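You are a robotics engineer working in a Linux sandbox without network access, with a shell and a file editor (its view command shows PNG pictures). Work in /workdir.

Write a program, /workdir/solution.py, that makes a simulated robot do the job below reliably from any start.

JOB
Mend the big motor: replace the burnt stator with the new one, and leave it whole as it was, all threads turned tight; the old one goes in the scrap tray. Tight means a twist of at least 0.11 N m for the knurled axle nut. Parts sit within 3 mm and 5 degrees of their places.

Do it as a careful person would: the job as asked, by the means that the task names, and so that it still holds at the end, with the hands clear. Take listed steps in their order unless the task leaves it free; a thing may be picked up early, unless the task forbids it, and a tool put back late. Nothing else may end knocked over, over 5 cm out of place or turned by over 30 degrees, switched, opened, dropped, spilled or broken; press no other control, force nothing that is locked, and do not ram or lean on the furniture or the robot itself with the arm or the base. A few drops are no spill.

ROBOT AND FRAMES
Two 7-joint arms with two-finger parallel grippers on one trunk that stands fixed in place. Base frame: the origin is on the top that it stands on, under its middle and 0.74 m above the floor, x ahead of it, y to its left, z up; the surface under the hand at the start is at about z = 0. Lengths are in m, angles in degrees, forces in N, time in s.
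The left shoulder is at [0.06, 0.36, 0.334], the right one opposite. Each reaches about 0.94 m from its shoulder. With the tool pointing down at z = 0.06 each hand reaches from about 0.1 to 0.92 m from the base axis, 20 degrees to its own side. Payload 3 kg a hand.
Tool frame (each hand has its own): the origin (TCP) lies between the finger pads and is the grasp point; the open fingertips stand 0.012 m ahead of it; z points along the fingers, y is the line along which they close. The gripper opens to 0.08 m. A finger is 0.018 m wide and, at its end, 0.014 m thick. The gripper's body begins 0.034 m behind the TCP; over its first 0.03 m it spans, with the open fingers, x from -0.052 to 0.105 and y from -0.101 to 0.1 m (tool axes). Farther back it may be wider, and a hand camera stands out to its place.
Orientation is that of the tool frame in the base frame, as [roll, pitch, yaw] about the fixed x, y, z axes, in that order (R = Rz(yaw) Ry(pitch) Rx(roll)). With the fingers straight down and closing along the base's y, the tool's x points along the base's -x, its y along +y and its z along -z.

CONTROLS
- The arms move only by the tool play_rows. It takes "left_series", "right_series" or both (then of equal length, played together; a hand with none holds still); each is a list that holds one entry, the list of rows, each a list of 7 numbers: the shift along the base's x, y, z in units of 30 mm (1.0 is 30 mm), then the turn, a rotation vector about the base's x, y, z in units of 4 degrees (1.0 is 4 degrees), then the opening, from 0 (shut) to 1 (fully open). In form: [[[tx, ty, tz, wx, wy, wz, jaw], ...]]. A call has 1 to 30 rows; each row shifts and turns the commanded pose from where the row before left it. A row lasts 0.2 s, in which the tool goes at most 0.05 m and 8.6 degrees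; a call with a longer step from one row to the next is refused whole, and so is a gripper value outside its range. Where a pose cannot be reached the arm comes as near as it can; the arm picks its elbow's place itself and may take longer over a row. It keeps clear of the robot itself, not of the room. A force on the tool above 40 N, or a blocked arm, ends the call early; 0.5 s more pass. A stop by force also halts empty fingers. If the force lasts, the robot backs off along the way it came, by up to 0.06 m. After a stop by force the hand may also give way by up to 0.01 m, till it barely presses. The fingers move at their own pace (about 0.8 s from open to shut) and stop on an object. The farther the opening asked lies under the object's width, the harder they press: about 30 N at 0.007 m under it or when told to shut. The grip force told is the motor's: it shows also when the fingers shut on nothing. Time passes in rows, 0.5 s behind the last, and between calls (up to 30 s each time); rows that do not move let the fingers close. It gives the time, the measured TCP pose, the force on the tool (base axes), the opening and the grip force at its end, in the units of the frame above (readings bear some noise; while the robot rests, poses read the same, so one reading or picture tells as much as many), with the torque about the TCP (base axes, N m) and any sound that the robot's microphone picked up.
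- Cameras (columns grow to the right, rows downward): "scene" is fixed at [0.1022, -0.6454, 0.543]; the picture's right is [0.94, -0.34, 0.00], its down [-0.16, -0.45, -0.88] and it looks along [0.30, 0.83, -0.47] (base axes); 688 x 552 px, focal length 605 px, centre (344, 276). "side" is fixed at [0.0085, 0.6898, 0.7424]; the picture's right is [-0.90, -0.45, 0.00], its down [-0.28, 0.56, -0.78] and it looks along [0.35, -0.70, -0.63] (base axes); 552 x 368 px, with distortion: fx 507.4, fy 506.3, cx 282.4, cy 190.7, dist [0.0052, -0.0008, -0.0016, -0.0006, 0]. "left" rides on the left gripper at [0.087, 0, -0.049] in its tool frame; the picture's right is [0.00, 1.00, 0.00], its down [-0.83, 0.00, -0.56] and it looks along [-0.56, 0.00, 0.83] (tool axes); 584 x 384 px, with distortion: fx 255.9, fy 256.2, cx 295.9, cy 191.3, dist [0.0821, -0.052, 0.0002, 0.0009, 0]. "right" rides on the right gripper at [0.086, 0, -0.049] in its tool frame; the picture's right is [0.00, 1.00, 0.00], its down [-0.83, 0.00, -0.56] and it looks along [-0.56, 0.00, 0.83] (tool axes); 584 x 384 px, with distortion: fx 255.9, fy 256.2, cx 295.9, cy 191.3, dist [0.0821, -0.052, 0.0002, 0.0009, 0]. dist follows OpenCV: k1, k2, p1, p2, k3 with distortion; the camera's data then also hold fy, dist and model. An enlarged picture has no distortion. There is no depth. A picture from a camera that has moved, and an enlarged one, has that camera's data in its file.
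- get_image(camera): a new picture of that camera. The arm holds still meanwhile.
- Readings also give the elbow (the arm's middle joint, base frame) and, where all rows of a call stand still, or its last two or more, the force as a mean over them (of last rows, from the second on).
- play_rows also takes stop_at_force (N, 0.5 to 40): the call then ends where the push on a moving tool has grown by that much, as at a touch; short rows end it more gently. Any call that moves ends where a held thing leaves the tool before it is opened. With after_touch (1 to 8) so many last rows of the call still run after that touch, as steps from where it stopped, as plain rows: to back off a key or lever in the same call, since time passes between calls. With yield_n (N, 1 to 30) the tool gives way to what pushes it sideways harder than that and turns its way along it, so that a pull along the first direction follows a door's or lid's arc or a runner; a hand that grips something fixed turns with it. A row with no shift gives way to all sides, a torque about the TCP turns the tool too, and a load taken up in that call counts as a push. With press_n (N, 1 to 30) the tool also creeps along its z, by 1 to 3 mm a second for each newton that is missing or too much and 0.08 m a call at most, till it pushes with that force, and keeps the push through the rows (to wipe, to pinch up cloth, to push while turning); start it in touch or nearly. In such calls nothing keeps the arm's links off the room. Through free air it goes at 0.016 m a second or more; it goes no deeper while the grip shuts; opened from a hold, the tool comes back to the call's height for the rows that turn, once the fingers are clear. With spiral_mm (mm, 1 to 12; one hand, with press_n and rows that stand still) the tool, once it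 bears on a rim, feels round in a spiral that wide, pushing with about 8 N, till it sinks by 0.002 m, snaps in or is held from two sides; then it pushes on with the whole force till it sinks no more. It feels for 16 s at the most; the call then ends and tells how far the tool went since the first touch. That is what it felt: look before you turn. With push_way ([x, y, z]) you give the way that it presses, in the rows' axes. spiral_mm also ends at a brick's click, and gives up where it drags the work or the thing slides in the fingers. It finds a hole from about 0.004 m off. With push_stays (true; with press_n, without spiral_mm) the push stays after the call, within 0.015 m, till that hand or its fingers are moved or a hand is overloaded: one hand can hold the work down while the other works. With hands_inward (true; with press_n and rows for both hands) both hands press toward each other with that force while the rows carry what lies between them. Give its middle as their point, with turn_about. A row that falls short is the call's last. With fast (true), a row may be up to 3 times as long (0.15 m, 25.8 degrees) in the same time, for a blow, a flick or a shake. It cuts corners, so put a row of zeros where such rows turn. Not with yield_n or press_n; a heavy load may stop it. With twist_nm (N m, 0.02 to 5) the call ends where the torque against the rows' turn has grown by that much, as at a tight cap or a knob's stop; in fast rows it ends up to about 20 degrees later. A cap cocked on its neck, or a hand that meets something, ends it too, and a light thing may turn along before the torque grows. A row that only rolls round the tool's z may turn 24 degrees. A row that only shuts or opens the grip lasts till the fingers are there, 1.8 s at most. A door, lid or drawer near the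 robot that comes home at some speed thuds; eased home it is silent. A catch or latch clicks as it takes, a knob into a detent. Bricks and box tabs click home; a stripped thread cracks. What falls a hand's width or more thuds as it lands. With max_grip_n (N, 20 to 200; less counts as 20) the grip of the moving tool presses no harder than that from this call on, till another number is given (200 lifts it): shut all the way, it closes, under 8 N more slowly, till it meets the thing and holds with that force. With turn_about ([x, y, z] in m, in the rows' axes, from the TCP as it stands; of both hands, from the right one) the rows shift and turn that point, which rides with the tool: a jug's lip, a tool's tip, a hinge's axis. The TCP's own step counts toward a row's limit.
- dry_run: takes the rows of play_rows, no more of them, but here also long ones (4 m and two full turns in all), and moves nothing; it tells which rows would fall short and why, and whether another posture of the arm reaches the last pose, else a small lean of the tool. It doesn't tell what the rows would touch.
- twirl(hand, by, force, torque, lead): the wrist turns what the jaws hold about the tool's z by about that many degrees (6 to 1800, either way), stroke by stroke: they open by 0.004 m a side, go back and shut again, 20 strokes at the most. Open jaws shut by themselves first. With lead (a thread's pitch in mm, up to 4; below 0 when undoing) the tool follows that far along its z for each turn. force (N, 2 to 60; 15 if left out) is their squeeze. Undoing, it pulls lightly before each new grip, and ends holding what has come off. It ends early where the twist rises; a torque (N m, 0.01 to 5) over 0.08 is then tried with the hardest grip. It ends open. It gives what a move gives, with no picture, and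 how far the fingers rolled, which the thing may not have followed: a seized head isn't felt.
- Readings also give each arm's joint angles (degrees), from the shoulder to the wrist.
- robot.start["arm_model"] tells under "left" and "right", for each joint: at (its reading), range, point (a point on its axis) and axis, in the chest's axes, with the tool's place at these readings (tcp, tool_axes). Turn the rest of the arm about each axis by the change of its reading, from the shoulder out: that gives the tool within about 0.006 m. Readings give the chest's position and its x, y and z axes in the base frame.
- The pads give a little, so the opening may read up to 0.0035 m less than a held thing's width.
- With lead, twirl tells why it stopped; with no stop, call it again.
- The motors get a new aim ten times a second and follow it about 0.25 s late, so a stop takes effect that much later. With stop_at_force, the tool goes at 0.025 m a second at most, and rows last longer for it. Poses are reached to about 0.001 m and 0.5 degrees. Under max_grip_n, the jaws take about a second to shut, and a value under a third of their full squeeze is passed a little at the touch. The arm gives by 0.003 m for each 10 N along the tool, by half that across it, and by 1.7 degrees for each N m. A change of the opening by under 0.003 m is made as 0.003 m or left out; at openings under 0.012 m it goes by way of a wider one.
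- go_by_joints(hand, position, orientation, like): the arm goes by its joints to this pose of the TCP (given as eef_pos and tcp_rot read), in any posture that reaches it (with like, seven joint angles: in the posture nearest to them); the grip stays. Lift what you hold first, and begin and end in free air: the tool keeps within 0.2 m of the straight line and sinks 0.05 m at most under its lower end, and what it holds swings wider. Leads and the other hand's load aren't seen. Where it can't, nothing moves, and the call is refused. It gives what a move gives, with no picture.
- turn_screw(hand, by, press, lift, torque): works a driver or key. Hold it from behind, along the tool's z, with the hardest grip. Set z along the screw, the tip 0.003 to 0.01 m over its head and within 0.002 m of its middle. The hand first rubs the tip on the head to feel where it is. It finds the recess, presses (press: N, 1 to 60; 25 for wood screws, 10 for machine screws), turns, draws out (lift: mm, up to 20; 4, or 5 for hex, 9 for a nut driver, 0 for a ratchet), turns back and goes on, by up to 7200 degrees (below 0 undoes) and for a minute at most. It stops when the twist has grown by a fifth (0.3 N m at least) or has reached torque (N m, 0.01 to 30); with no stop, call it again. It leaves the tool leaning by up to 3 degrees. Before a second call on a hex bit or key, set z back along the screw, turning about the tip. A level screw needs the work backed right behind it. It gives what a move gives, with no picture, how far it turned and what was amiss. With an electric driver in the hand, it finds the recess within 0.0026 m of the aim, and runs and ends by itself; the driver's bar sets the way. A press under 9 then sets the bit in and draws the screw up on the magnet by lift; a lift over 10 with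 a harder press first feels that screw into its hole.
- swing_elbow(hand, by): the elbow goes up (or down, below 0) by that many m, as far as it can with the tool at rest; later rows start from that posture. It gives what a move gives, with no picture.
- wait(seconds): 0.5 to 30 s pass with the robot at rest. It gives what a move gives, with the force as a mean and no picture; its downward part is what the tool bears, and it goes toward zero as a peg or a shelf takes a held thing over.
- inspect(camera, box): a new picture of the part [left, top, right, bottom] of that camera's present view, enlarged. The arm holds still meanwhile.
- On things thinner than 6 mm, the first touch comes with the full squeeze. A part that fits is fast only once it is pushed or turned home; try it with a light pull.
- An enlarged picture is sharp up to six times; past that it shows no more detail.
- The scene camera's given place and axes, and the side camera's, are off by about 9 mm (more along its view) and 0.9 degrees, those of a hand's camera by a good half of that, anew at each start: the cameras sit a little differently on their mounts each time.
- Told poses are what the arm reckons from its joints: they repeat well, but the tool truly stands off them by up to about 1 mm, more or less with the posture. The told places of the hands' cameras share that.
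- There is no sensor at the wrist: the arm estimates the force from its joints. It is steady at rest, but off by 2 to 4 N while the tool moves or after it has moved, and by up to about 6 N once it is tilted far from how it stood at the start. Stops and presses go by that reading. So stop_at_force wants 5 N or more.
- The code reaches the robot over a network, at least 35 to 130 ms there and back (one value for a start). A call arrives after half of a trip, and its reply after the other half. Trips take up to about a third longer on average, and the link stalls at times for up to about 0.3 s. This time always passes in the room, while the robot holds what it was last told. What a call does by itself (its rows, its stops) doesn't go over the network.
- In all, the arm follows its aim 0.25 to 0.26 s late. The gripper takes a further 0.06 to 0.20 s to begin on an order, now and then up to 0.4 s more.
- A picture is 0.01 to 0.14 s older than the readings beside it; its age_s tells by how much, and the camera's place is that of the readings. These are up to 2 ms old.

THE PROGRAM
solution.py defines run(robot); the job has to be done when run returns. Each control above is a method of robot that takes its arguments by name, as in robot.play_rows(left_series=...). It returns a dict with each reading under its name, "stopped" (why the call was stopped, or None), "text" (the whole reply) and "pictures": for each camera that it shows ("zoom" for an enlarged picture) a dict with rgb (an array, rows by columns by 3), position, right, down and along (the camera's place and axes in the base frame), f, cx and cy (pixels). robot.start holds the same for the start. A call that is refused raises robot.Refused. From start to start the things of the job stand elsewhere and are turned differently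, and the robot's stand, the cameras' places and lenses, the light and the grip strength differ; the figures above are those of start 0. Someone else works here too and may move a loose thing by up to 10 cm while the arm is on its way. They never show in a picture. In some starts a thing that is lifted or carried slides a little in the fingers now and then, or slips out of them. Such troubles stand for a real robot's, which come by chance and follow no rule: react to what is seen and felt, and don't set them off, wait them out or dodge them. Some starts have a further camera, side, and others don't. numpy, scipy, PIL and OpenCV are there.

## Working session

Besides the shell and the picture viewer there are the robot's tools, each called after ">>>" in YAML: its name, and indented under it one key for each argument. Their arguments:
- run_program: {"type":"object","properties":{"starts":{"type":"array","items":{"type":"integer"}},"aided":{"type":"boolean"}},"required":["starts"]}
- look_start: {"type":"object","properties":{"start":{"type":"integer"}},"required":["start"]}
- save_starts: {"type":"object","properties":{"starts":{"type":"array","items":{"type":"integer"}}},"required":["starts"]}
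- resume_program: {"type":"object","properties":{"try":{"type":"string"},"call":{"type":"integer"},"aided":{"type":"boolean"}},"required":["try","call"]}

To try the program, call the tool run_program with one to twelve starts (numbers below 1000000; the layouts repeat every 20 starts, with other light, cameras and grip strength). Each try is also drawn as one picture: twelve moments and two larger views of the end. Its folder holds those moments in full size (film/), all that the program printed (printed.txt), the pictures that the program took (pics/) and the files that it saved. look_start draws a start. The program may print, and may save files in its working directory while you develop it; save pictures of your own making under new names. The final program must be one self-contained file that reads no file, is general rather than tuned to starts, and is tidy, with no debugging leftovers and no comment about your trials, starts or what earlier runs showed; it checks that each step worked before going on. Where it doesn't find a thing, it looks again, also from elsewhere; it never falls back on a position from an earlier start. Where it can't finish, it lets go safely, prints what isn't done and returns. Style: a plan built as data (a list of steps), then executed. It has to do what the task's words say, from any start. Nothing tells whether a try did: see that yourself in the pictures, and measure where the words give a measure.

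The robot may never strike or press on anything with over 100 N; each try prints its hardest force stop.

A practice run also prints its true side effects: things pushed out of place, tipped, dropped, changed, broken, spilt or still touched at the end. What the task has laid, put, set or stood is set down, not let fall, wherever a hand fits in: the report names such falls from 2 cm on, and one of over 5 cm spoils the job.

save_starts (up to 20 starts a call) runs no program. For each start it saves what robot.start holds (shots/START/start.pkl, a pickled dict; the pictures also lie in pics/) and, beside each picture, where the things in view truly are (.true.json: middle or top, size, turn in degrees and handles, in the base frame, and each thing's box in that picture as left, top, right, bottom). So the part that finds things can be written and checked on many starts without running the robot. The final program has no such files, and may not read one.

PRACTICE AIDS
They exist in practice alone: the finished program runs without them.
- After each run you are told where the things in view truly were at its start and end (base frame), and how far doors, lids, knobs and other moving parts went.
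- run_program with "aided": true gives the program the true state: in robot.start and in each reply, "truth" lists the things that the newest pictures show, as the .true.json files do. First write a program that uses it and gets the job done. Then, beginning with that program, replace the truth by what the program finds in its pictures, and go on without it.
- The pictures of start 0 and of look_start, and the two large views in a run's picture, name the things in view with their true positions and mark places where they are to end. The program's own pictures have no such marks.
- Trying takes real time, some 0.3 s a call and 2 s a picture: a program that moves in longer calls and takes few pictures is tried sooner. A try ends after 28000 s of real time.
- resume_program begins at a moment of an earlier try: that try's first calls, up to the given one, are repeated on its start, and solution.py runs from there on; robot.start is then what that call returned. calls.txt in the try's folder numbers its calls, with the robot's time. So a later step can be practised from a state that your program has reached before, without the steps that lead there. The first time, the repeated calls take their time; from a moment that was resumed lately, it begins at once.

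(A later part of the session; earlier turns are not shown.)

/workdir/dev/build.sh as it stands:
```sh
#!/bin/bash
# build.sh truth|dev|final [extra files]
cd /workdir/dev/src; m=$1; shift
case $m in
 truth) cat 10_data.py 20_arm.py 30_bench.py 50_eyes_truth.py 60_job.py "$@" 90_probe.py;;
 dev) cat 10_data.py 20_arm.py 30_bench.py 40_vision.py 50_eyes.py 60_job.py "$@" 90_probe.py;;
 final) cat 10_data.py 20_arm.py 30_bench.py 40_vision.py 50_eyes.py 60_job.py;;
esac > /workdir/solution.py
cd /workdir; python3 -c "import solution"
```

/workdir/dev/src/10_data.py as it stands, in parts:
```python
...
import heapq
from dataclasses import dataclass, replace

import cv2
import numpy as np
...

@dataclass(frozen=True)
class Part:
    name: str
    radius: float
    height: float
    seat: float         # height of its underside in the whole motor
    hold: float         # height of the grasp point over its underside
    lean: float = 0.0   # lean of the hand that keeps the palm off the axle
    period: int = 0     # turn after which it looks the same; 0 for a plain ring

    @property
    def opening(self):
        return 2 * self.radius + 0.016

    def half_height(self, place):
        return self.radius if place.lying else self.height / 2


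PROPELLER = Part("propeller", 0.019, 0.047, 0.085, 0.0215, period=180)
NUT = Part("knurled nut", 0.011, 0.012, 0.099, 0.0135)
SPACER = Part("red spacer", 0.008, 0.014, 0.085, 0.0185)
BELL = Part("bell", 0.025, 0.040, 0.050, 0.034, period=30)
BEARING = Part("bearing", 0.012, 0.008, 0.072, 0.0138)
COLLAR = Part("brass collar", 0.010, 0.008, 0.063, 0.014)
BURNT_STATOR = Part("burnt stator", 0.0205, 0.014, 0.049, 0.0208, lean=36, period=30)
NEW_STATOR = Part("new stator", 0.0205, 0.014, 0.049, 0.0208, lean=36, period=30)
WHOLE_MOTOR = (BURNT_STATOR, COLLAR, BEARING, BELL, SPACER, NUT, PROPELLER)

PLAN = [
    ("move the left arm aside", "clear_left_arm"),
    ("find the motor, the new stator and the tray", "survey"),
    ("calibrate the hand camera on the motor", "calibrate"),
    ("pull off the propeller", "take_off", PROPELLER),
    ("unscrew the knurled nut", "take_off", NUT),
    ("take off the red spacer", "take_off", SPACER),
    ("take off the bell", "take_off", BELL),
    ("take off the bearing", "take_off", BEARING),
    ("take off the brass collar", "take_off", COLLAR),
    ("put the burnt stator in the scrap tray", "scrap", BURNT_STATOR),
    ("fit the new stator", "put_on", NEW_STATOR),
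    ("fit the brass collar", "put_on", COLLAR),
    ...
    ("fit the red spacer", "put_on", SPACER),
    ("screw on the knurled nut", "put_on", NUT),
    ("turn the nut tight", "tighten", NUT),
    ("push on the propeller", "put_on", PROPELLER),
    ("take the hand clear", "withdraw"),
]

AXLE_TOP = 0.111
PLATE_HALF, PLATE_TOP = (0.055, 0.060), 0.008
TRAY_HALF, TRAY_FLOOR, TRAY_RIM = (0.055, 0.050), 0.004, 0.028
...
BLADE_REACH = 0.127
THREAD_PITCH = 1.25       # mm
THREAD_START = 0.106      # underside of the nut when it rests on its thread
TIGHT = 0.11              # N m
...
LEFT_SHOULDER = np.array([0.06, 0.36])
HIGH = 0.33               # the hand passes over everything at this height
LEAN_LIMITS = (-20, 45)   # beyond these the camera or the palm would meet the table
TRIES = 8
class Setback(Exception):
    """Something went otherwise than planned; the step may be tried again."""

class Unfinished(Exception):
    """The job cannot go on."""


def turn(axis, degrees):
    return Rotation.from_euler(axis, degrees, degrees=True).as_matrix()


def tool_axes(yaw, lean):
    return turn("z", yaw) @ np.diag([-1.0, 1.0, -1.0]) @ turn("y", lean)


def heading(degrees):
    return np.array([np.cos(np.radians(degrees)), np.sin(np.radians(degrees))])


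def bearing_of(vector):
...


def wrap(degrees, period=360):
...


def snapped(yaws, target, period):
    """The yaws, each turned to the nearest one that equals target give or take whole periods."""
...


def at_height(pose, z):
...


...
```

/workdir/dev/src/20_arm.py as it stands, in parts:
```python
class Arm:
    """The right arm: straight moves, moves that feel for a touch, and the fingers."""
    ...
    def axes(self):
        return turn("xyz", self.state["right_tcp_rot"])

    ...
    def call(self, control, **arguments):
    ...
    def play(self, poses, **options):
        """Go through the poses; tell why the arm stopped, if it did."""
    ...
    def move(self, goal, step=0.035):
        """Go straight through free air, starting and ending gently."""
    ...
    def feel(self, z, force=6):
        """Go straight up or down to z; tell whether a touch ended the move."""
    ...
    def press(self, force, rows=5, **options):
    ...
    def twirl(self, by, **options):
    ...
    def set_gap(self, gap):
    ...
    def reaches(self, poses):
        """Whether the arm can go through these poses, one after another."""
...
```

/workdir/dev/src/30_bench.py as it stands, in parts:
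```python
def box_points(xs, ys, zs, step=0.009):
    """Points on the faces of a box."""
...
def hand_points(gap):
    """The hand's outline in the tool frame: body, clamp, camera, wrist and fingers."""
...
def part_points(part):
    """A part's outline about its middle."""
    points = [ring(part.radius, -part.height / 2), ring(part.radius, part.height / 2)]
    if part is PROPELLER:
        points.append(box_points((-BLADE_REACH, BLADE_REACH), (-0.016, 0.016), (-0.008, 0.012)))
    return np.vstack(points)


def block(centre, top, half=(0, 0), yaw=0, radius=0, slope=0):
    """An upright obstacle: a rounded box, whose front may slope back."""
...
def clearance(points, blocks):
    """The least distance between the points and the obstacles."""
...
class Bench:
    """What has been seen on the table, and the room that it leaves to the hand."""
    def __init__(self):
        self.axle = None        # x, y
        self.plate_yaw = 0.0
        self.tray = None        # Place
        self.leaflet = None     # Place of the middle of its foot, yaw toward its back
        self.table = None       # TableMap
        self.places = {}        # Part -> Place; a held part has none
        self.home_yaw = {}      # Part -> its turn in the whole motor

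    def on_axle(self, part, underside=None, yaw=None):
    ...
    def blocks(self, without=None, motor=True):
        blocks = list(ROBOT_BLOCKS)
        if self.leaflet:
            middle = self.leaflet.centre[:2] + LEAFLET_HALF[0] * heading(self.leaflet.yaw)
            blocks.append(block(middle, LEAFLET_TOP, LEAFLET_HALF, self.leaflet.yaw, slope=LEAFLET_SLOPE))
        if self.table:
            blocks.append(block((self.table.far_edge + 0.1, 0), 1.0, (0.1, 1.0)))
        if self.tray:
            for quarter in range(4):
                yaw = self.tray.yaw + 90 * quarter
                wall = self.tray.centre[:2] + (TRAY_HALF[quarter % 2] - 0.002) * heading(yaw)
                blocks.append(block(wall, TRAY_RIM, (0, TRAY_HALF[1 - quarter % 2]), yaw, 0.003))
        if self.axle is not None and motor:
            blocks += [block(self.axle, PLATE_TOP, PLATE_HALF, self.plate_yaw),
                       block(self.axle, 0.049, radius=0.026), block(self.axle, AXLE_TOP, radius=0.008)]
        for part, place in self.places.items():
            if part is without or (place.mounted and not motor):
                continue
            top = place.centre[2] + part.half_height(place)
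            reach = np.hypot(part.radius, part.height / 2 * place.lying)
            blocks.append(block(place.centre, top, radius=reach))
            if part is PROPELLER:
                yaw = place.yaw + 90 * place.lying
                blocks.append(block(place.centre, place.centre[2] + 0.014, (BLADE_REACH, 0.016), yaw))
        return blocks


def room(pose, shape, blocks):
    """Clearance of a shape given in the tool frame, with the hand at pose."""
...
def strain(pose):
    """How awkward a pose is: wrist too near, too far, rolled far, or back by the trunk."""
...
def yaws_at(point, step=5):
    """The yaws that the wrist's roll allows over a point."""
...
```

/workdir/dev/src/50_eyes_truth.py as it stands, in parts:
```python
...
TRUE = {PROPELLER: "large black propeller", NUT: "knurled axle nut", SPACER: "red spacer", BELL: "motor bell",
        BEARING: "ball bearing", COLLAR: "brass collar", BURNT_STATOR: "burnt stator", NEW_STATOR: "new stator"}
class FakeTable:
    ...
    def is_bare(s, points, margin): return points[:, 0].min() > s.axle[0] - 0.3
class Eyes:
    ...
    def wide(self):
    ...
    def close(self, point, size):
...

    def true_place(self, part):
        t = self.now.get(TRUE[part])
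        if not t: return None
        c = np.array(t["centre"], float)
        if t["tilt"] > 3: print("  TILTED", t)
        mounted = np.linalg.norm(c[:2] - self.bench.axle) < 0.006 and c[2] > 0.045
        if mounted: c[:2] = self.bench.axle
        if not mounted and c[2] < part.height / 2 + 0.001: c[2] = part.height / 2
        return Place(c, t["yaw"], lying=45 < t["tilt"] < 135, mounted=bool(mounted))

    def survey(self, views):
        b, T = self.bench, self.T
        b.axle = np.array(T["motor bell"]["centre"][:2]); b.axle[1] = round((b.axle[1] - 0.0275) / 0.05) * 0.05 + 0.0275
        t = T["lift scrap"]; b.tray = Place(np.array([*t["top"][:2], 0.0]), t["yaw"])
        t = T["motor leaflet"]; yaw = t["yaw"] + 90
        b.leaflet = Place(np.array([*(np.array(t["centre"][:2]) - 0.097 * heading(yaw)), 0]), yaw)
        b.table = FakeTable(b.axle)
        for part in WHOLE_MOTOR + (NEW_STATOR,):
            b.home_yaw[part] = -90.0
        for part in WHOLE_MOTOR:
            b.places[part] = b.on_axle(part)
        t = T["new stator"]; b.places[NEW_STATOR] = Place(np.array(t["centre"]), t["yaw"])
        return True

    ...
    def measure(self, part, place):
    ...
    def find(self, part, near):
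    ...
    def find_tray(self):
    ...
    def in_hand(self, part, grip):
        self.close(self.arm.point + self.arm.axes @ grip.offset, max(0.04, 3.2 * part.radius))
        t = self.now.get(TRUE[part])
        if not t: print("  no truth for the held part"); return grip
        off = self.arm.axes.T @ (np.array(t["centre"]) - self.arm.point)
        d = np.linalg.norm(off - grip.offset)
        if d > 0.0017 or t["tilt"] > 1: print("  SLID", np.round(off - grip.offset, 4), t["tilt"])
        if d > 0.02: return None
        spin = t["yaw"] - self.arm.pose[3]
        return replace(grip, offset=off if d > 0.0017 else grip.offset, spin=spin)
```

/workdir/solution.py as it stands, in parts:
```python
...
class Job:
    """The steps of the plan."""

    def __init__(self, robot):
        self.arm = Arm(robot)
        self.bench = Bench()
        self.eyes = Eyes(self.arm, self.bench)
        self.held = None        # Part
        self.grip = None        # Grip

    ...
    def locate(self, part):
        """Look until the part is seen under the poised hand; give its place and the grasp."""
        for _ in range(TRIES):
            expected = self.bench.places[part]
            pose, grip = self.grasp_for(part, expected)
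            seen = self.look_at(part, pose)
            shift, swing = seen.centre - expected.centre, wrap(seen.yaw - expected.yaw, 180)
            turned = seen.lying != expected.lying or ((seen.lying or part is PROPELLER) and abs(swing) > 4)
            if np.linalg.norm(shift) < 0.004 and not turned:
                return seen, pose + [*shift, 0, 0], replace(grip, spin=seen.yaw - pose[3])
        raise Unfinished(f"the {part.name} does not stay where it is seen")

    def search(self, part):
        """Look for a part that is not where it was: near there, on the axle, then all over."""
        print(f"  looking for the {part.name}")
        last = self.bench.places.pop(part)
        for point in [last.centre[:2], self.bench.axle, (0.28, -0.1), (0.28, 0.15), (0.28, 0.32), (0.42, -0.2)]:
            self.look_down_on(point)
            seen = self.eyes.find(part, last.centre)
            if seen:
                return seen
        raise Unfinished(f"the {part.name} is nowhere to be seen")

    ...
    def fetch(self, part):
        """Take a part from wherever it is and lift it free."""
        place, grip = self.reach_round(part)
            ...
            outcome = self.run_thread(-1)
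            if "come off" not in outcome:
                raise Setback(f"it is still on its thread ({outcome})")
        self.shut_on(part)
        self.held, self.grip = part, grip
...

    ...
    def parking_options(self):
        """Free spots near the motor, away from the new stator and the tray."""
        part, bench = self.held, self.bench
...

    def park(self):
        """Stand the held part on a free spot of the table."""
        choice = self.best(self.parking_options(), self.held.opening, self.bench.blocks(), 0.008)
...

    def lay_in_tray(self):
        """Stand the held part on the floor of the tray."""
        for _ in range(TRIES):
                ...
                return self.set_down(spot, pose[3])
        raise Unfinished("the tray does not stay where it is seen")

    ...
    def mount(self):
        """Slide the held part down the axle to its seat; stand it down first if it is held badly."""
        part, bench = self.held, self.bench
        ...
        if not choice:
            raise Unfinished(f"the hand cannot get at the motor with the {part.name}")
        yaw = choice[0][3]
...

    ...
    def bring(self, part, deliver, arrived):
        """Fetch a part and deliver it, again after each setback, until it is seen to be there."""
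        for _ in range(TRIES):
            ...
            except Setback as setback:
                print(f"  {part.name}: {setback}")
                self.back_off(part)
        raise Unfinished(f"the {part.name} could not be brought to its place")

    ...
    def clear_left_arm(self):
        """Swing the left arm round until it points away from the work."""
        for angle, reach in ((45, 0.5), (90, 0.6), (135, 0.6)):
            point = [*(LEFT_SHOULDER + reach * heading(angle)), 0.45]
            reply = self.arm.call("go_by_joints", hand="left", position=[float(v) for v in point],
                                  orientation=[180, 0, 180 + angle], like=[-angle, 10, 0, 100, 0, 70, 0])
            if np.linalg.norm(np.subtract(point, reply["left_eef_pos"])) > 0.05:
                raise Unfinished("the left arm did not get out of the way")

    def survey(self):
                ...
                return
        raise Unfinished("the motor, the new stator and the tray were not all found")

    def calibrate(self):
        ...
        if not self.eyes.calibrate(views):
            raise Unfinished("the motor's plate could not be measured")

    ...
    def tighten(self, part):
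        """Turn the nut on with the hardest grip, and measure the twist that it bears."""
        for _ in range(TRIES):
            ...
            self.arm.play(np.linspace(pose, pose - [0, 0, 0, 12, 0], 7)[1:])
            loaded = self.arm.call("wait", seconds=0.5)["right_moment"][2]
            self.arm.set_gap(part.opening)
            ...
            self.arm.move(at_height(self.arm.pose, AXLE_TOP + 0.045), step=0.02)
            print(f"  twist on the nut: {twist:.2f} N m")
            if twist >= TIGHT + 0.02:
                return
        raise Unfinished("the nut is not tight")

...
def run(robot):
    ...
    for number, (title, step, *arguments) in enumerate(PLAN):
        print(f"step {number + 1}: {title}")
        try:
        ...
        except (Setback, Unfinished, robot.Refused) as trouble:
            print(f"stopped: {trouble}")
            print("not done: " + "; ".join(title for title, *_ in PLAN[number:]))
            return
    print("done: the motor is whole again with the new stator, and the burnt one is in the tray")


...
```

View /tmp/m.png

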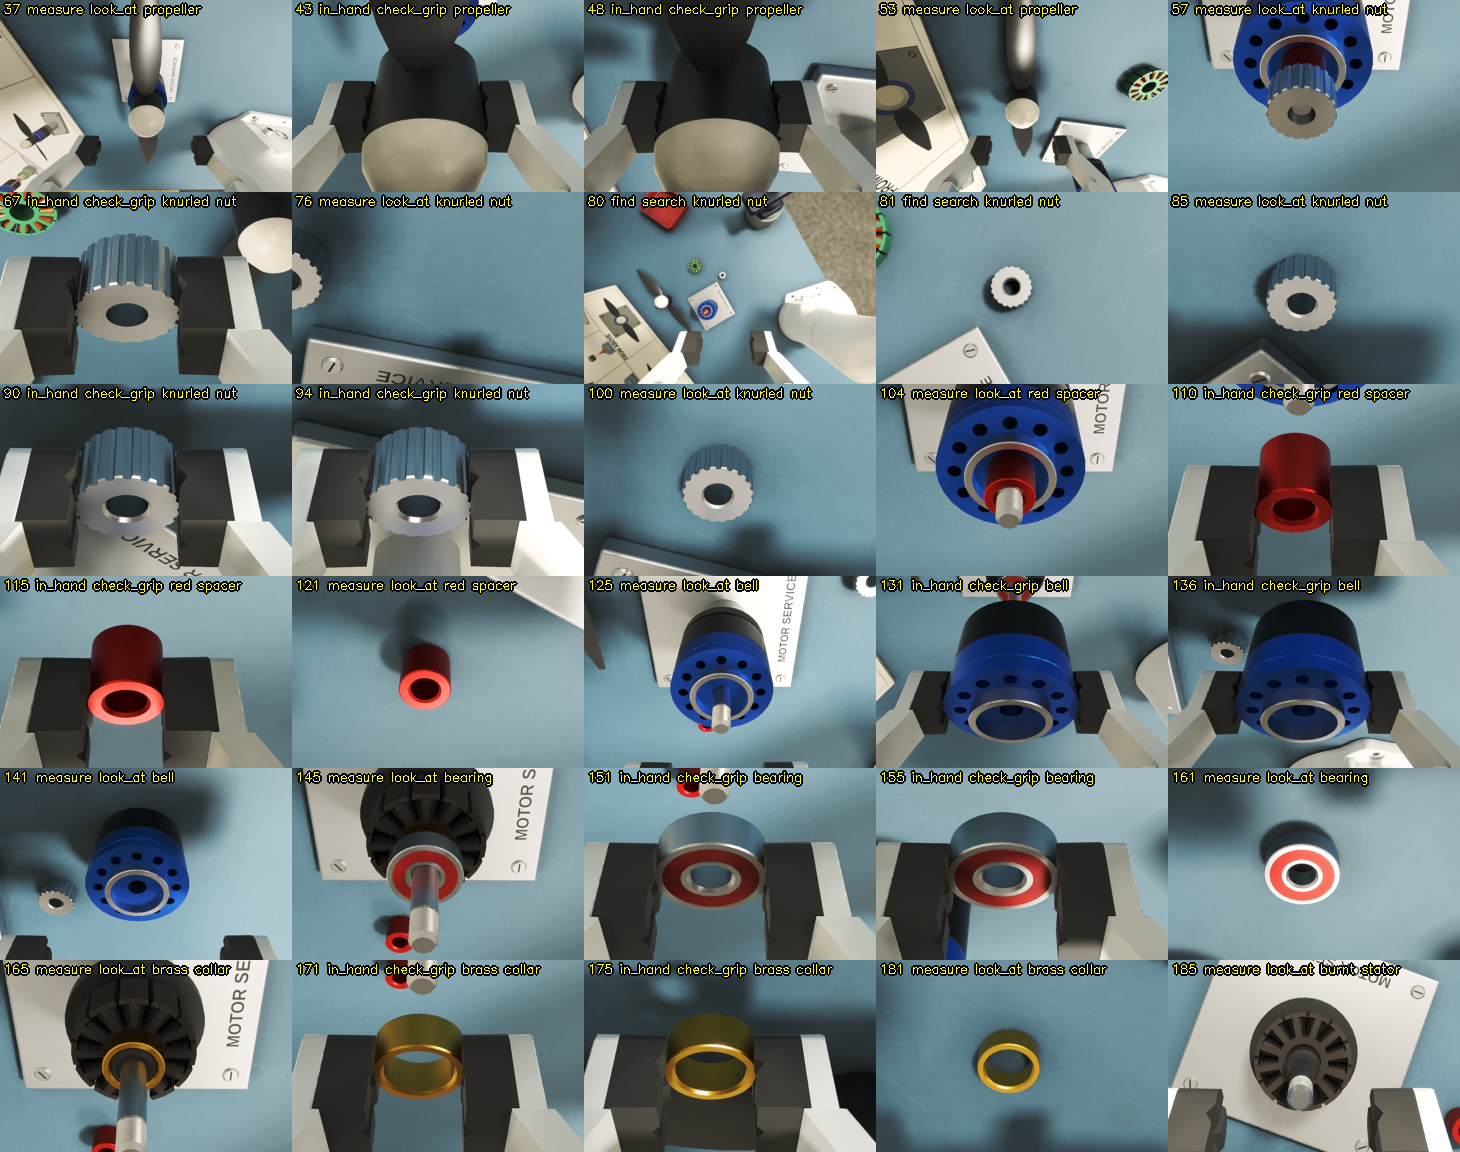

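```bash
cd /workdir && cp -r dev/src dev/src_v1 && python3 - <<'E'
p='dev/src/10_data.py'; s=open(p).read()
a=s.index("@dataclass(frozen=True)\nclass Part"); b=s.index("PLAN = [")
s=s[:a]+'''@dataclass(frozen=True)
class Part:
    name: str
    radius: float
    height: float
    seat: float             # height of its underside in the whole motor
    hold: float             # height of the grasp point over its underside
    lean: float = 0.0       # lean of the hand that keeps the palm off the axle
    period: int = 0         # turn after which it looks the same; 0 for a plain ring
    two_sided: bool = True  # it fits either way up

    @property
    def opening(self):
        return np.hypot(2 * self.radius, self.height) + 0.014

    def half_height(self, tip):
        return abs(heading(tip)) @ [self.height / 2, self.radius]


PROPELLER = Part("propeller", 0.019, 0.047, 0.085, 0.0215, period=180, two_sided=False)
NUT = Part("knurled nut", 0.011, 0.012, 0.099, 0.0135)
SPACER = Part("red spacer", 0.008, 0.014, 0.085, 0.0185)
BELL = Part("bell", 0.025, 0.040, 0.050, 0.034, period=30, two_sided=False)
BEARING = Part("bearing", 0.012, 0.008, 0.072, 0.0138)
COLLAR = Part("brass collar", 0.010, 0.008, 0.063, 0.014)
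BURNT_STATOR = Part("burnt stator", 0.0205, 0.014, 0.049, 0.0208, lean=36, period=30)
NEW_STATOR = Part("new stator", 0.0205, 0.014, 0.049, 0.0208, lean=36, period=30)
OLD_MOTOR = (BURNT_STATOR, COLLAR, BEARING, BELL, SPACER, NUT, PROPELLER)
NEW_MOTOR = (NEW_STATOR, *OLD_MOTOR[1:])

'''+s[b:]
s=s.replace('''    ("screw on the knurled nut", "put_on", NUT),
    ("turn the nut tight", "tighten", NUT),
    ("push on the propeller", "put_on", PROPELLER),
''','''    ("screw on the knurled nut and turn it tight", "put_on", NUT),
    ("push on the propeller", "put_on", PROPELLER),
    ("see that the burnt stator still lies in the tray", "scrap", BURNT_STATOR),
''')
s=s.replace('''class Unfinished(Exception):
    """The job cannot go on."""
''','''class Unfinished(Exception):
    """The job cannot go on."""


class OutOfReach(Unfinished):
    """The hand has no room round a part."""
''')
s=s.replace("LEAN_LIMITS = (-20, 45)   # beyond these the camera or the palm would meet the table","LEANS = (-20, -10, 0, 20, 36, 47)   # beyond these the camera or the palm would meet the table")
s=s.replace("HIGH = 0.33 ","OPEN_SPACE = (0.30, -0.05, 0.22)\nHIGH = 0.33 ")
s=s.replace("AXLE_TOP = 0.111\n","AXLE_TOP, FLANGE_RADIUS = 0.111, 0.026\n")
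a=s.index("@dataclass(frozen=True)\nclass Place")
s=s[:a]+'''@dataclass(frozen=True)
class Place:
    """Where a part is: its middle, its turn, and what it rests on."""
    centre: np.ndarray
    yaw: float = 0.0
    tip: float = 0.0        # 90: on its side with its top toward yaw; 180: upside down
    mounted: bool = False   # on the axle

    @property
    def axes(self):
        return turn("z", self.yaw) @ turn("y", self.tip)

    @property
    def flipped(self):
        return replace(self, yaw=self.yaw + 180, tip=180 - self.tip)


@dataclass(frozen=True)
class Grip:
    """How a part sits between the fingers: its middle and its axes in the tool frame."""
    offset: np.ndarray
    axes: np.ndarray

    @classmethod
    def on(cls, place, pose):
        hand = tool_axes(*pose[3:])
        return cls((place.centre - pose[:3]) @ hand, hand.T @ place.axes)

    def tip(self, lean):
        """How far from upright the part is at this lean of the hand."""
        return np.degrees(np.arccos(np.clip(tool_axes(0, lean)[2] @ self.axes[:, 2], -1, 1)))

    @property
    def lean(self):
        """The lean of the hand at which the part is most nearly upright."""
        if abs(self.axes[1, 2]) > 0.7:
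            return 20.0
        upright = bearing_of([-self.axes[2, 2], self.axes[0, 2]])
        return float(np.clip(wrap(upright - 13) + 13, LEANS[0], LEANS[-1]))

    @property
    def spin(self):
        """The part's yaw less the hand's."""
        return bearing_of(tool_axes(0, self.lean) @ self.axes[:, 1]) - 90

    def hand_pose(self, centre, yaw):
        return np.array([*(centre - tool_axes(yaw, self.lean) @ self.offset), yaw, self.lean])


def fingertip_depth(lean):
    """How far the fingers reach below the grasp point."""
    return abs(heading(lean)) @ [0.012, 0.009]
'''
s=s.replace('''def turn(axis, degrees):
    return Rotation.from_euler(axis, degrees, degrees=True).as_matrix()


def tool_axes(yaw, lean):
    return turn("z", yaw) @ np.diag([-1.0, 1.0, -1.0]) @ turn("y", lean)
''','''def turn(axis, degrees):
    cos, sin = heading(degrees)
    rows = {"y": [[cos, 0, sin], [0, 1, 0], [-sin, 0, cos]], "z": [[cos, -sin, 0], [sin, cos, 0], [0, 0, 1]]}
    return np.array(rows[axis])


def tool_axes(yaw, lean):
    return turn("z", yaw) @ turn("y", 180 + lean)
''')
open(p,'w').write(s)

p='dev/src/20_arm.py'; s=open(p).read()
s=s.replace('return turn("xyz", self.state["right_tcp_rot"])','return Rotation.from_euler("xyz", self.state["right_tcp_rot"], degrees=True).as_matrix()')
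open(p,'w').write(s)

p='dev/src/30_bench.py'; s=open(p).read()
s=s.replace("box_points((-BLADE_REACH, BLADE_REACH), (-0.016, 0.016), (-0.008, 0.012))","box_points((-0.016, 0.016), (-BLADE_REACH, BLADE_REACH), (-0.008, 0.012))")
s=s.replace("block(self.axle, 0.049, radius=0.026)","block(self.axle, 0.049, radius=FLANGE_RADIUS)")
a=s.index("            top = place.centre[2] + part.half_height(place)"); b=s.index("        return blocks")
s=s[:a]+'''            top = place.centre[2] + part.half_height(place.tip)
            reach = np.hypot(part.radius, part.height / 2 * heading(place.tip)[1])
            blocks.append(block(place.centre, top, radius=reach))
            if part is PROPELLER:
                blocks.append(block(place.centre, place.centre[2] + 0.014, (0.016, BLADE_REACH), place.yaw))
'''+s[b:]
s=s.replace("# Part -> Place; a held part has none","# Part -> Place; a held or lost part has none")
open(p,'w').write(s)

p='dev/src/50_eyes_truth.py'; s=open(p).read()
s=s.replace("WHOLE_MOTOR","OLD_MOTOR")
a=s.index("    def true_place"); b=s.index("    def survey")
s=s[:a]+'''    def true_place(self, part):
        t = self.now.get(TRUE[part])
        if not t: return None
        c = np.array(t["centre"], float)
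        if t["tilt"] > 3: print("  TILTED", t["centre"], t["yaw"], t["tilt"], t["size"], t["foot_top_z"])
        mounted = np.linalg.norm(c[:2] - self.bench.axle) < 0.006 and c[2] > 0.045
        if mounted: c[:2] = self.bench.axle
        tip = t["tilt"]
        if part.two_sided and tip > 135: tip = 180 - tip
        if tip < 4: tip = 0
        if not mounted and not tip and c[2] < part.height / 2 + 0.001: c[2] = part.height / 2
        return Place(c, t["yaw"] + 90, tip, mounted=bool(mounted))

'''+s[b:]
s=s.replace("b.home_yaw[part] = -90.0","b.home_yaw[part] = 0.0").replace('Place(np.array(t["centre"]), t["yaw"])\n        return True','Place(np.array(t["centre"]), t["yaw"] + 90)\n        return True')
a=s.index("        if d > 0.0017 or")
s=s[:a]+'''        tilt = min(t["tilt"], 180 - t["tilt"])
        if d > 0.0017 or tilt > 1: print("  SLID", np.round(off - grip.offset, 4), t["tilt"])
        if d > 0.02: return None
        return Grip(off if d > 0.0017 else grip.offset, tool_axes(0, grip.lean).T @ turn("z", t["yaw"] + 90 - self.arm.pose[3]))
'''
open(p,'w').write(s)
E
cat > dev/src/55_moves.py <<'E'


class Hand:
    """Moves the hand about the bench, and takes and lets go of parts."""

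    def __init__(self, arm, bench):
        self.arm, self.bench = arm, bench
        self.held = None        # Part
        self.grip = None        # Grip

    def shape(self, gap=None):
        """The hand with what it holds, in the tool frame."""
        points = hand_points(max(self.arm.gap, 0.01) if gap is None else gap)
        if self.held:
            points = np.vstack([points, self.grip.offset + part_points(self.held) @ self.grip.axes.T])
        return points

    def way_over(self, corners):
        """Up, across by the corners and down, no higher than the obstacles call for."""
        corners = [self.arm.pose, *corners]
        shape, blocks = self.shape(), self.bench.blocks()
        z = max(corner[2] for corner in corners)
        for start, end in zip(corners, corners[1:]):
            span = end - start
            count = int(max(np.linalg.norm(span[:2]) / 0.015, np.abs(span[3:]).max() / 8)) + 2
            for pose in np.linspace(start, end, count):
                while z < HIGH and room(at_height(pose, z), shape, blocks) < (0.012 if count > 2 else 0.002):
                    z += 0.01
        return [at_height(corner, z) for corner in corners] + [corners[-1]]

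    def way_to(self, goal, then=()):
        """The simplest way to a pose that the arm can follow, if there is one."""
        start = self.arm.pose
        detours = [[], [at_height(goal, max(goal[2], OPEN_SPACE[2]))],
                   [np.array([*goal[:3], *start[3:]])], [np.array([*start[:3], *goal[3:]])],
                   [np.array([*OPEN_SPACE, *start[3:]]), np.array([*OPEN_SPACE, *goal[3:]])]]
        for detour in detours:
            way = self.way_over([*detour, goal])
            if self.arm.reaches([*way, *then]):
                return way
        return None

    def travel(self, goal):
        way = self.way_to(goal)
        if not way:
            raise Setback("the arm has no way there")
        for pose in way:
            self.arm.move(pose)

    def best(self, options, gap, blocks, least=0.002):
        """The cheapest of the (cost, pose, ...) options that has room and can be reached."""
        shape, refused = self.shape(gap), []
        queue = [(cost + strain(pose), number, None) for number, (cost, pose, *_) in enumerate(options)]
        heapq.heapify(queue)
        while queue and len(refused) < 40:
            cost, number, heeded = heapq.heappop(queue)
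            pose = options[number][1]
            if heeded is None:
                space = room(pose, shape, blocks)
                if space >= least:
                    heapq.heappush(queue, (cost + 15 * max(0, 0.015 - space), number, 0))
            elif heeded < len(refused):
                unlike = np.linalg.norm((refused[heeded:] - pose) / [0.06, 0.06, 0.06, 40, 30], axis=1)
                heapq.heappush(queue, (cost + 0.2 * np.maximum(0, 1 - unlike).sum(), number, len(refused)))
            elif self.way_to(at_height(pose, pose[2] + 0.045), then=[pose]):
                return options[number][1:]
            else:
                refused.append(pose)
        return None

    def bring_camera_over(self, point, z=HIGH):
        """Hold the camera over a point, looking down as straight as the arm allows."""
        options = []
        for lean in (34, 17, 0):
            for yaw in yaws_at(np.array(point), 30):
                camera = tool_axes(yaw, lean) @ CAMERA
                cost = (34 - lean) / 100 + abs(yaw - 90) / 500
                options.append((cost, np.array([*(point - camera[:2]), z, yaw, lean])))
        choice = self.best(options, None, self.bench.blocks(), 0.015)
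        if choice:
            self.travel(choice[0])

    def grasp_options(self, part, place):
        """Ways to take a part, each with a cost for what it leaves to be put right."""
        yaws = yaws_at(place.centre)
        if part is PROPELLER:
            yaws = snapped(yaws, place.yaw + 90, 180)
        elif 20 < place.tip < 160:
            yaws = np.union1d(yaws[::3], snapped(yaws, place.yaw, 90))
        underside = place.centre[2] - part.half_height(place.tip)
        hold = part.radius + 0.003 if 45 < place.tip < 135 else part.hold
        shifts = [s for s in (-0.008, -0.004, 0, 0.004, 0.007) if abs(s) <= 2 * part.half_height(place.tip) - 0.004]
        liked = 90 if place.mounted else self.arm.pose[3]
        for lean, shift in [(part.lean, 0)] if place.mounted else product(LEANS, shifts):
            z = underside + max(hold, fingertip_depth(lean) + 0.0015)
            for yaw in yaws:
                pose = np.array([*(place.centre[:2] - shift * heading(yaw)), z, yaw, lean])
                grip = Grip.on(place, pose)
                if place.tip < 20:
                    cost = 0.12 * (lean != part.lean or shift != 0) + 15 * abs(shift)
                else:
                    askew = abs(wrap(yaw - place.yaw, 90)) > 1 and place.tip < 160
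                    cost = grip.tip(grip.lean) / 150 + 15 * abs(shift - 0.007) + 0.2 * askew
                yield cost + abs(yaw - liked) / 3000, pose, grip

    def grasp_for(self, part, place):
        """The hand's pose and the grip for taking a part from its place."""
        options = list(self.grasp_options(part, place))
        if part.two_sided and place.tip > 45:
            options += self.grasp_options(part, place.flipped)
        choice = self.best(options, part.opening, self.bench.blocks(part, motor=not place.mounted))
        if not choice:
            raise OutOfReach(f"the hand cannot get at the {part.name}")
        return choice

    def lower_round(self, part, place, pose):
        """Bring the open fingers down round a part."""
        self.arm.set_gap(part.opening)
        top = max(place.centre[2] + part.half_height(place.tip), AXLE_TOP * place.mounted)
        self.arm.move(at_height(pose, top + 0.022), step=0.02)
        if self.arm.feel(pose[2], force=8) and self.arm.point[2] > pose[2] + 0.002:
            raise Setback("the fingers met something on their way down")

    def shut_on(self, part, place):
        self.arm.set_gap(0)
        least, most = 2 * part.radius - 0.005, 2 * part.radius + 0.002
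        if place.tip:
            least, most = min(least, part.height - 0.005), part.opening - 0.008
        if not least < self.arm.gap < most:
            raise Setback(f"the fingers shut to {self.arm.gap:.4f} m")

    def lift(self, part, place, grip):
        """Lift a gripped part off the axle, or off the table and out from under the motor."""
        self.held, self.grip = part, grip
        del self.bench.places[part]
        pose, outward = self.arm.pose, place.centre[:2] - self.bench.axle
        under = FLANGE_RADIUS + part.opening / 2 - np.linalg.norm(outward)
        if under > 0 and not place.mounted:
            self.arm.move(pose + [0, 0, 0.003, 0, 0])
            self.arm.move(pose + [*(under * heading(bearing_of(outward))), 0.003, 0, 0], step=0.005)
        rise = AXLE_TOP + 0.012 - place.centre[2] + part.height / 2 if place.mounted else 0
        if self.arm.feel(self.arm.point[2] + max(rise, 0.015), force=30):
            raise Setback("it does not come free")

    def run_thread(self, way, **options):
        """Twirl the nut down (way 1) or up (way -1) its thread; tell why that ended."""
        pose = self.arm.pose
        for _ in range(2 * TRIES):
            reply = self.arm.twirl(1800 * way, **options)
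            print("  .twirl", reply["stopped"], reply["fingers rolled"], self.arm.point)
            if reply["stopped"]:
                return reply["stopped"]
            travel = abs(reply["fingers rolled"]) / 360 * THREAD_PITCH / 1000
            pose[2] = np.clip(pose[2] - way * travel, NUT.seat + NUT.hold, THREAD_START + NUT.hold)
            self.arm.move(np.array([*pose[:3], self.arm.pose[3], 0]), step=0.01)
        return "no end of the thread was felt"

    def slide_down(self, home, slack):
        """Lower the hand to the height home, feeling for the hole wherever the part catches."""
        for _ in range(4):
            touched = self.arm.feel(home - 0.002)
            print("  .insert", touched, round(self.arm.point[2] - home, 4), self.arm.state["right_ft_force"])
            if not touched or self.arm.point[2] < home + slack:
                return
            reply = self.arm.press(6 if self.held is NUT else 8, spiral_mm=4)
            print("  spiral", reply["stopped"], round(self.arm.point[2] - home, 4))
        raise Setback("it does not go down the axle")

    def standing_pose(self, spot, yaw):
        """The hand's pose in which the held part, as upright as may be, touches down at a spot."""
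        grip = self.grip
        pose = grip.hand_pose(spot + [0, 0, self.held.half_height(grip.tip(grip.lean))], yaw)
        return at_height(pose, max(pose[2], spot[2] + fingertip_depth(grip.lean)))

    def set_down(self, spot, yaw):
        """Lower the held part until it stands, and let go."""
        pose = self.standing_pose(spot, yaw)
        tip = 90 * round(self.grip.tip(self.grip.lean) / 90)
        self.arm.move(at_height(pose, pose[2] + 0.012), step=0.02)
        for _ in range(3):
            if not self.arm.feel(pose[2] - 0.002, force=5) or self.arm.point[2] < pose[2] + 0.004:
                return self.let_go(Place(spot + [0, 0, self.held.half_height(tip)], yaw + self.grip.spin, tip))
        raise Setback("something is in the way under it")

    def let_go(self, place):
        part, self.held = self.held, None
        self.bench.places[part] = place
        self.arm.set_gap(part.opening)
        top = max(place.centre[2] + part.half_height(place.tip), AXLE_TOP * place.mounted)
        self.arm.move(at_height(self.arm.pose, max(top + 0.03, self.arm.point[2] + 0.045)), step=0.02)

    def back_off(self, part):
        """After a setback: open the hand unless it still holds the part, and rise."""
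        if self.arm.gap < 0.004 or not self.held:
            self.held = None
            self.arm.set_gap(part.opening)
        self.arm.feel(max(self.arm.point[2], AXLE_TOP + part.hold + 0.02), force=15)
E
cat > dev/src/60_job.py <<'E'


class Job:
    """The steps of the plan."""

    def __init__(self, robot):
        self.arm = Arm(robot)
        self.bench = Bench()
        self.eyes = Eyes(self.arm, self.bench)
        self.hand = Hand(self.arm, self.bench)

    # ---- finding and taking

    def search(self, part, near):
        """Look for a part that is not where it was: near there, round the motor, then all over."""
        print(f"  looking for the {part.name}")
        self.bench.places.pop(part, None)
        round_motor = [self.bench.axle + 0.07 * heading(angle) for angle in (270, 150, 30)]
        for point in [near[:2], *round_motor, *TABLE_VIEWS]:
            self.hand.bring_camera_over(point)
            seen = self.eyes.find(part, near)
            if seen:
                self.bench.places[part] = seen
                return seen
        raise Unfinished(f"the {part.name} is nowhere to be seen")

    def look_at(self, part):
        """See from here where a part is, and search if it is not in its place."""
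        place = self.bench.places[part]
        self.bench.places[part] = self.eyes.measure(part, place) or self.search(part, place.centre)
        return self.bench.places[part]

    def hover_over(self, part):
        """Poise the hand over a part; give the pose and the grip for taking it."""
        place = self.bench.places[part]
        pose, grip = self.hand.grasp_for(part, place)
        self.hand.travel(at_height(pose, max(pose[2] + 0.045, AXLE_TOP + 0.03 if place.mounted else 0.07)))
        return pose, grip

    def reach_round(self, part):
        """Look until the part is seen under the poised hand, and bring the fingers down round it."""
        for _ in range(TRIES):
            expected = self.bench.places[part]
            pose, grip = self.hover_over(part)
            seen = self.look_at(part)
            shift, swing = seen.centre - expected.centre, wrap(seen.yaw - expected.yaw, 180)
            turned = (part is PROPELLER or 20 < seen.tip < 160) and abs(swing) > 5
            if np.linalg.norm(shift) < 0.004 and abs(seen.tip - expected.tip) < 10 and not turned:
                pose = pose + [*shift, 0, 0]
                self.hand.lower_round(part, seen, pose)
                return seen, grip if seen.tip else Grip.on(seen, pose)
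        raise Unfinished(f"the {part.name} does not stay where it is seen")

    def fetch(self, part):
        """Take a part from wherever it is and lift it free."""
        place, grip = self.reach_round(part)
        if part is NUT and place.mounted and place.centre[2] - part.height / 2 < THREAD_START - 0.0005:
            outcome = self.hand.run_thread(-1)
            if "come off" not in outcome:
                raise Setback(f"it is still on its thread ({outcome})")
        self.hand.shut_on(part, place)
        self.hand.lift(part, place, grip)

    def check_grip(self):
        """See how the held part sits in the fingers now; tell whether it could go on the axle so."""
        part, grip = self.hand.held, self.hand.grip
        if grip.tip(part.lean) > 8:
            return False
        seen = self.eyes.in_hand(part, grip)
        if seen is None:
            return False
        self.hand.grip = seen
        aside, _, z = tool_axes(0, seen.lean) @ seen.offset
        deeper = z + part.hold - part.height / 2
        return seen.tip(part.lean) < 4 and abs(aside) < 0.0035 and -0.005 < deeper < 0.002

    # ---- putting down

    def parking_options(self):
        """Free spots near the motor, away from the new stator and the tray."""
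        part, bench, grip = self.hand.held, self.bench, self.hand.grip
        keep_free = [place.centre[:2] for place in (bench.tray, bench.places.get(NEW_STATOR)) if place]
        berth = 0.13 if part.height > 0.02 else 0.075
        blocks, outline, here = bench.blocks(), part_points(part)[::3] * [1, 1, 0], self.arm.pose
        for distance in np.arange(0.10, 0.42 if part is PROPELLER else 0.30, 0.015):
            for angle in np.arange(0, 360, 0.9 / distance):
                spot = np.array([*(bench.axle + distance * heading(angle)), 0])
                if clearance(spot[None], blocks) < part.radius + 0.028 or not bench.table.is_bare(spot[None], 0.03):
                    continue
                for yaw in yaws_at(spot, 20):
                    points = spot + outline @ turn("z", yaw + grip.spin).T
                    if part is PROPELLER and (clearance(points, blocks) < 0.02 or not bench.table.is_bare(points, 0.02)):
                        continue
                    nearest = [np.linalg.norm(points[:, :2] - other, axis=1).min() for other in keep_free]
                    way = (distance + np.linalg.norm(spot[:2] - here[:2])) / 2 + abs(yaw - here[3]) / 1500
                    yield way + 2 * sum(max(0, berth - gap) for gap in nearest), self.hand.standing_pose(spot, yaw), spot

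    def stand_at(self, spot, yaw):
        self.hand.travel(self.hand.standing_pose(spot + [0, 0, 0.035], yaw))
        self.check_grip()
        self.hand.set_down(spot, yaw)

    def park(self):
        """Stand the held part on a free spot of the table."""
        part = self.hand.held
        choice = self.hand.best(list(self.parking_options()), part.opening, self.bench.blocks(), 0.008)
        if not choice:
            raise Unfinished(f"there is no free spot for the {part.name}")
        pose, spot = choice
        self.stand_at(spot, pose[3])

    def lay_in_tray(self):
        """Stand the held part on the floor of the tray."""
        for _ in range(TRIES):
            tray, options = self.bench.tray, []
            for yaw, shift in product(yaws_at(tray.centre), (0, 0.008, 0.016, 0.022)):
                spot = np.array([*(tray.centre[:2] - shift * heading(yaw)), TRAY_FLOOR])
                options.append((shift + abs(yaw - self.arm.pose[3]) / 3000, self.hand.standing_pose(spot, yaw), spot))
            choice = self.hand.best(options, self.hand.held.opening, self.bench.blocks())
            if not choice or self.hand.grip.tip(self.hand.grip.lean) > 20:
                return self.park()
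            pose, spot = choice
            self.hand.travel(at_height(pose, 0.10))
            self.bench.tray = self.eyes.find_tray() or tray
            if np.linalg.norm(self.bench.tray.centre - tray.centre) < 0.003:
                return self.stand_at(spot, pose[3])
        raise Unfinished("the tray does not stay where it is seen")

    def mount(self):
        """Slide the held part down the axle to its seat; stand it down first if it is held badly."""
        part, bench, hand = self.hand.held, self.bench, self.hand
        if not self.check_grip():
            return self.park()
        seat = bench.on_axle(part, THREAD_START if part is NUT else None)
        over = bench.on_axle(part, AXLE_TOP + 0.006).centre
        yaws = snapped(yaws_at(over), seat.yaw - hand.grip.spin, part.period)
        options = [(abs(yaw - 90) / 3000, hand.grip.hand_pose(seat.centre, yaw)) for yaw in yaws]
        choice = hand.best(options, part.opening, bench.blocks(motor=False))
        if not choice:
            raise Unfinished(f"the hand cannot get at the motor with the {part.name}")
        yaw = choice[0][3]
        hand.travel(hand.grip.hand_pose(over + [0, 0, 0.008], yaw))
        if not self.check_grip():
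            return self.park()
        yaw = snapped(yaw, seat.yaw - hand.grip.spin, part.period)[0]
        self.arm.move(hand.grip.hand_pose(over, yaw), step=0.02)
        hand.slide_down(hand.grip.hand_pose(seat.centre, yaw)[2], 0.008 if part is PROPELLER else 0.002)
        if part is PROPELLER:
            reply = self.arm.press(20, rows=12)
            print("  press", reply["stopped"], self.arm.point, [l for l in reply["text"].split("\n") if "heard" in l])
        if part is NUT:
            hand.held, bench.places[part] = None, seat
            hand.run_thread(1, torque=0.15)
            hand.held = part
        hand.let_go(bench.on_axle(part))

    def tighten(self):
        """Turn the nut on with the hardest grip, and measure the twist that it bears."""
        for _ in range(TRIES):
            place, _ = self.reach_round(NUT)
            self.hand.shut_on(NUT, place)
            pose = self.arm.pose
            self.arm.play(np.linspace(pose, pose - [0, 0, 0, 12, 0], 7)[1:])
            loaded = self.arm.call("wait", seconds=0.5)["right_moment"][2]
            self.arm.set_gap(NUT.opening)
            twist = loaded - self.arm.call("wait", seconds=0.5)["right_moment"][2]
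            self.arm.move(at_height(self.arm.pose, AXLE_TOP + 0.045), step=0.02)
            print(f"  twist on the nut: {twist:.2f} N m")
            if twist >= TIGHT + 0.02:
                return
        raise Unfinished("the nut is not tight")

    def bring(self, part, deliver, arrived):
        """Fetch a part and deliver it, again after each setback, until it is seen to be there."""
        for _ in range(2 * TRIES):
            try:
                if not self.hand.held:
                    if part not in self.bench.places:
                        self.search(part, self.arm.point)
                    if arrived(part, self.bench.places[part]):
                        return
                    self.fetch(part)
                deliver()
                self.look_at(part)
            except Setback as setback:
                print(f"  {part.name}: {setback}")
                self.hand.back_off(part)
            except OutOfReach:
                if not self.make_room(part):
                    raise
                return
        raise Unfinished(f"the {part.name} could not be brought to its place")

    def make_room(self, part):
        """Take parts off the axle until the hand gets at one that has fallen beside the motor."""
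        mounted = [other for other, place in self.bench.places.items() if place.mounted]
        if not mounted or part in mounted or np.linalg.norm(self.bench.places[part].centre[:2] - self.bench.axle) > 0.09:
            return False
        self.take_off(max(mounted, key=lambda other: (other.seat + other.height)))
        self.take_off(part)
        return True

    # ---- checks

    def is_parked(self, part, place):
        on_table = place.centre[2] - part.height / 2 < PLATE_TOP / 2
        return on_table and not place.tip

    def is_in_tray(self, part, place):
        tray = self.bench.tray
        inside = np.all(np.abs((place.centre - tray.centre) @ tray.axes)[:2] < TRAY_HALF)
        return bool(inside) and place.centre[2] < TRAY_RIM

    def is_seated(self, part, place):
        return place.mounted and not place.tip and abs(place.centre[2] - part.height / 2 - part.seat) < 0.002

    # ---- the plan's steps

    def clear_left_arm(self):
        """Swing the left arm round until it points away from the work."""
        for angle, reach in ((45, 0.5), (90, 0.6), (135, 0.6)):
            point = [*(LEFT_SHOULDER + reach * heading(angle)), 0.45]
            reply = self.arm.call("go_by_joints", hand="left", position=[float(v) for v in point],
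                                  orientation=[180, 0, 180 + angle], like=[-angle, 10, 0, 100, 0, 70, 0])
            if np.linalg.norm(np.subtract(point, reply["left_eef_pos"])) > 0.05:
                raise Unfinished("the left arm did not get out of the way")

    def survey(self):
        views = []
        for number, point in enumerate(TABLE_VIEWS):
            self.hand.bring_camera_over(point)
            views.append(self.eyes.wide())
            if number and self.eyes.survey(views):
                return
        raise Unfinished("the motor, the new stator and the tray were not all found")

    def calibrate(self):
        views = []
        for z, yaw, lean in ((0.26, 90, 0), (0.17, 0, 0), (0.17, 90, 0), (0.17, 180, 0), (0.2, 180, 30), (0.2, 90, 30)):
            pose = np.array([*self.bench.axle, z, yaw, lean])
            if room(pose, self.hand.shape(), self.bench.blocks()) > 0.01 and self.hand.way_to(pose):
                self.hand.travel(pose)
                views.append(self.eyes.close(np.array([*self.bench.axle, 0.05]), 0.2))
        if not self.eyes.calibrate(views):
            raise Unfinished("the motor's plate could not be measured")

    def take_off(self, part):
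        self.bring(part, self.park, self.is_parked)

    def scrap(self, part):
        while not self.is_in_tray(part, self.bench.places[part]):
            self.bring(part, self.lay_in_tray, self.is_in_tray)

    def put_on(self, part):
        """Seat a part, and first any that belong under it and had to come off again."""
        for _ in range(TRIES):
            missing = [other for other in NEW_MOTOR[:NEW_MOTOR.index(part) + 1]
                       if not self.is_seated(other, self.bench.places[other])]
            if not missing:
                return
            self.bring(missing[0], self.mount, self.is_seated)
            if missing[0] is NUT and self.is_seated(NUT, self.bench.places[NUT]):
                self.tighten()
        raise Unfinished(f"the {part.name} could not be seated")

    def withdraw(self):
        self.arm.move(at_height(self.arm.pose, HIGH))


def run(robot):
    job = Job(robot)
    for number, (title, step, *arguments) in enumerate(PLAN):
        print(f"step {number + 1}: {title}")
        try:
            getattr(job, step)(*arguments)
        except (Setback, Unfinished, robot.Refused) as trouble:
            print(f"stopped: {trouble}")
            print("not done: " + "; ".join(title for title, *_ in PLAN[number:]))
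            return
    print("done: the motor is whole again with the new stator, and the burnt one is in the tray")
E
python3 - <<'E'
p='/workdir/dev/src/10_data.py'; s=open(p).read()
s=s.replace("from dataclasses import dataclass, replace\n","from dataclasses import dataclass, replace\nfrom itertools import product\n")
s=s.replace("OPEN_SPACE =","CAMERA = np.array([0.087, 0, -0.049])   # in the tool frame\nTABLE_VIEWS = [(0.27, -0.1), (0.27, 0.18), (0.36, 0.05), (0.2, 0.08), (0.28, 0.32), (0.42, -0.2)]\nOPEN_SPACE =")
open(p,'w').write(s)
E
sed -i 's/ 60_job.py/ 55_moves.py 60_job.py/' dev/build.sh; dev/build.sh truth; python3 - <<'E'
import sys; sys.path.insert(0,'/workdir')
from solution import *
from scipy.spatial.transform import Rotation as R
print(np.allclose(tool_axes(33,21), R.from_euler('z',33,degrees=True).as_matrix()@np.diag([-1,1,-1])@R.from_euler('y',21,degrees=True).as_matrix()))
pl=Place(np.array([.3,0,.011]),40,90)
for yaw in (40,220,130):
    g=Grip.on(pl,np.array([.3,0,.016,yaw,-20])); print(yaw,g.lean,g.tip(g.lean),g.spin)
pl=Place(np.array([.3,0,.011]),40,0)
g=Grip.on(pl,np.array([.3,0,.016,10,36])); print(g.lean,g.tip(g.lean),g.spin)
pl=Place(np.array([.3,0,.011]),40,180)
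g=Grip.on(pl,np.array([.3,0,.016,10,-20])); print(g.lean,g.tip(g.lean),g.spin)
E
```

```text
True
40 -20.0 90.0 0.0
220 47.0 23.00000000000001 -180.0
130 20.0 90.0 -90.0
36.0 0.0 30.000000000000014
47.0 113.0 12.712485376264937
```

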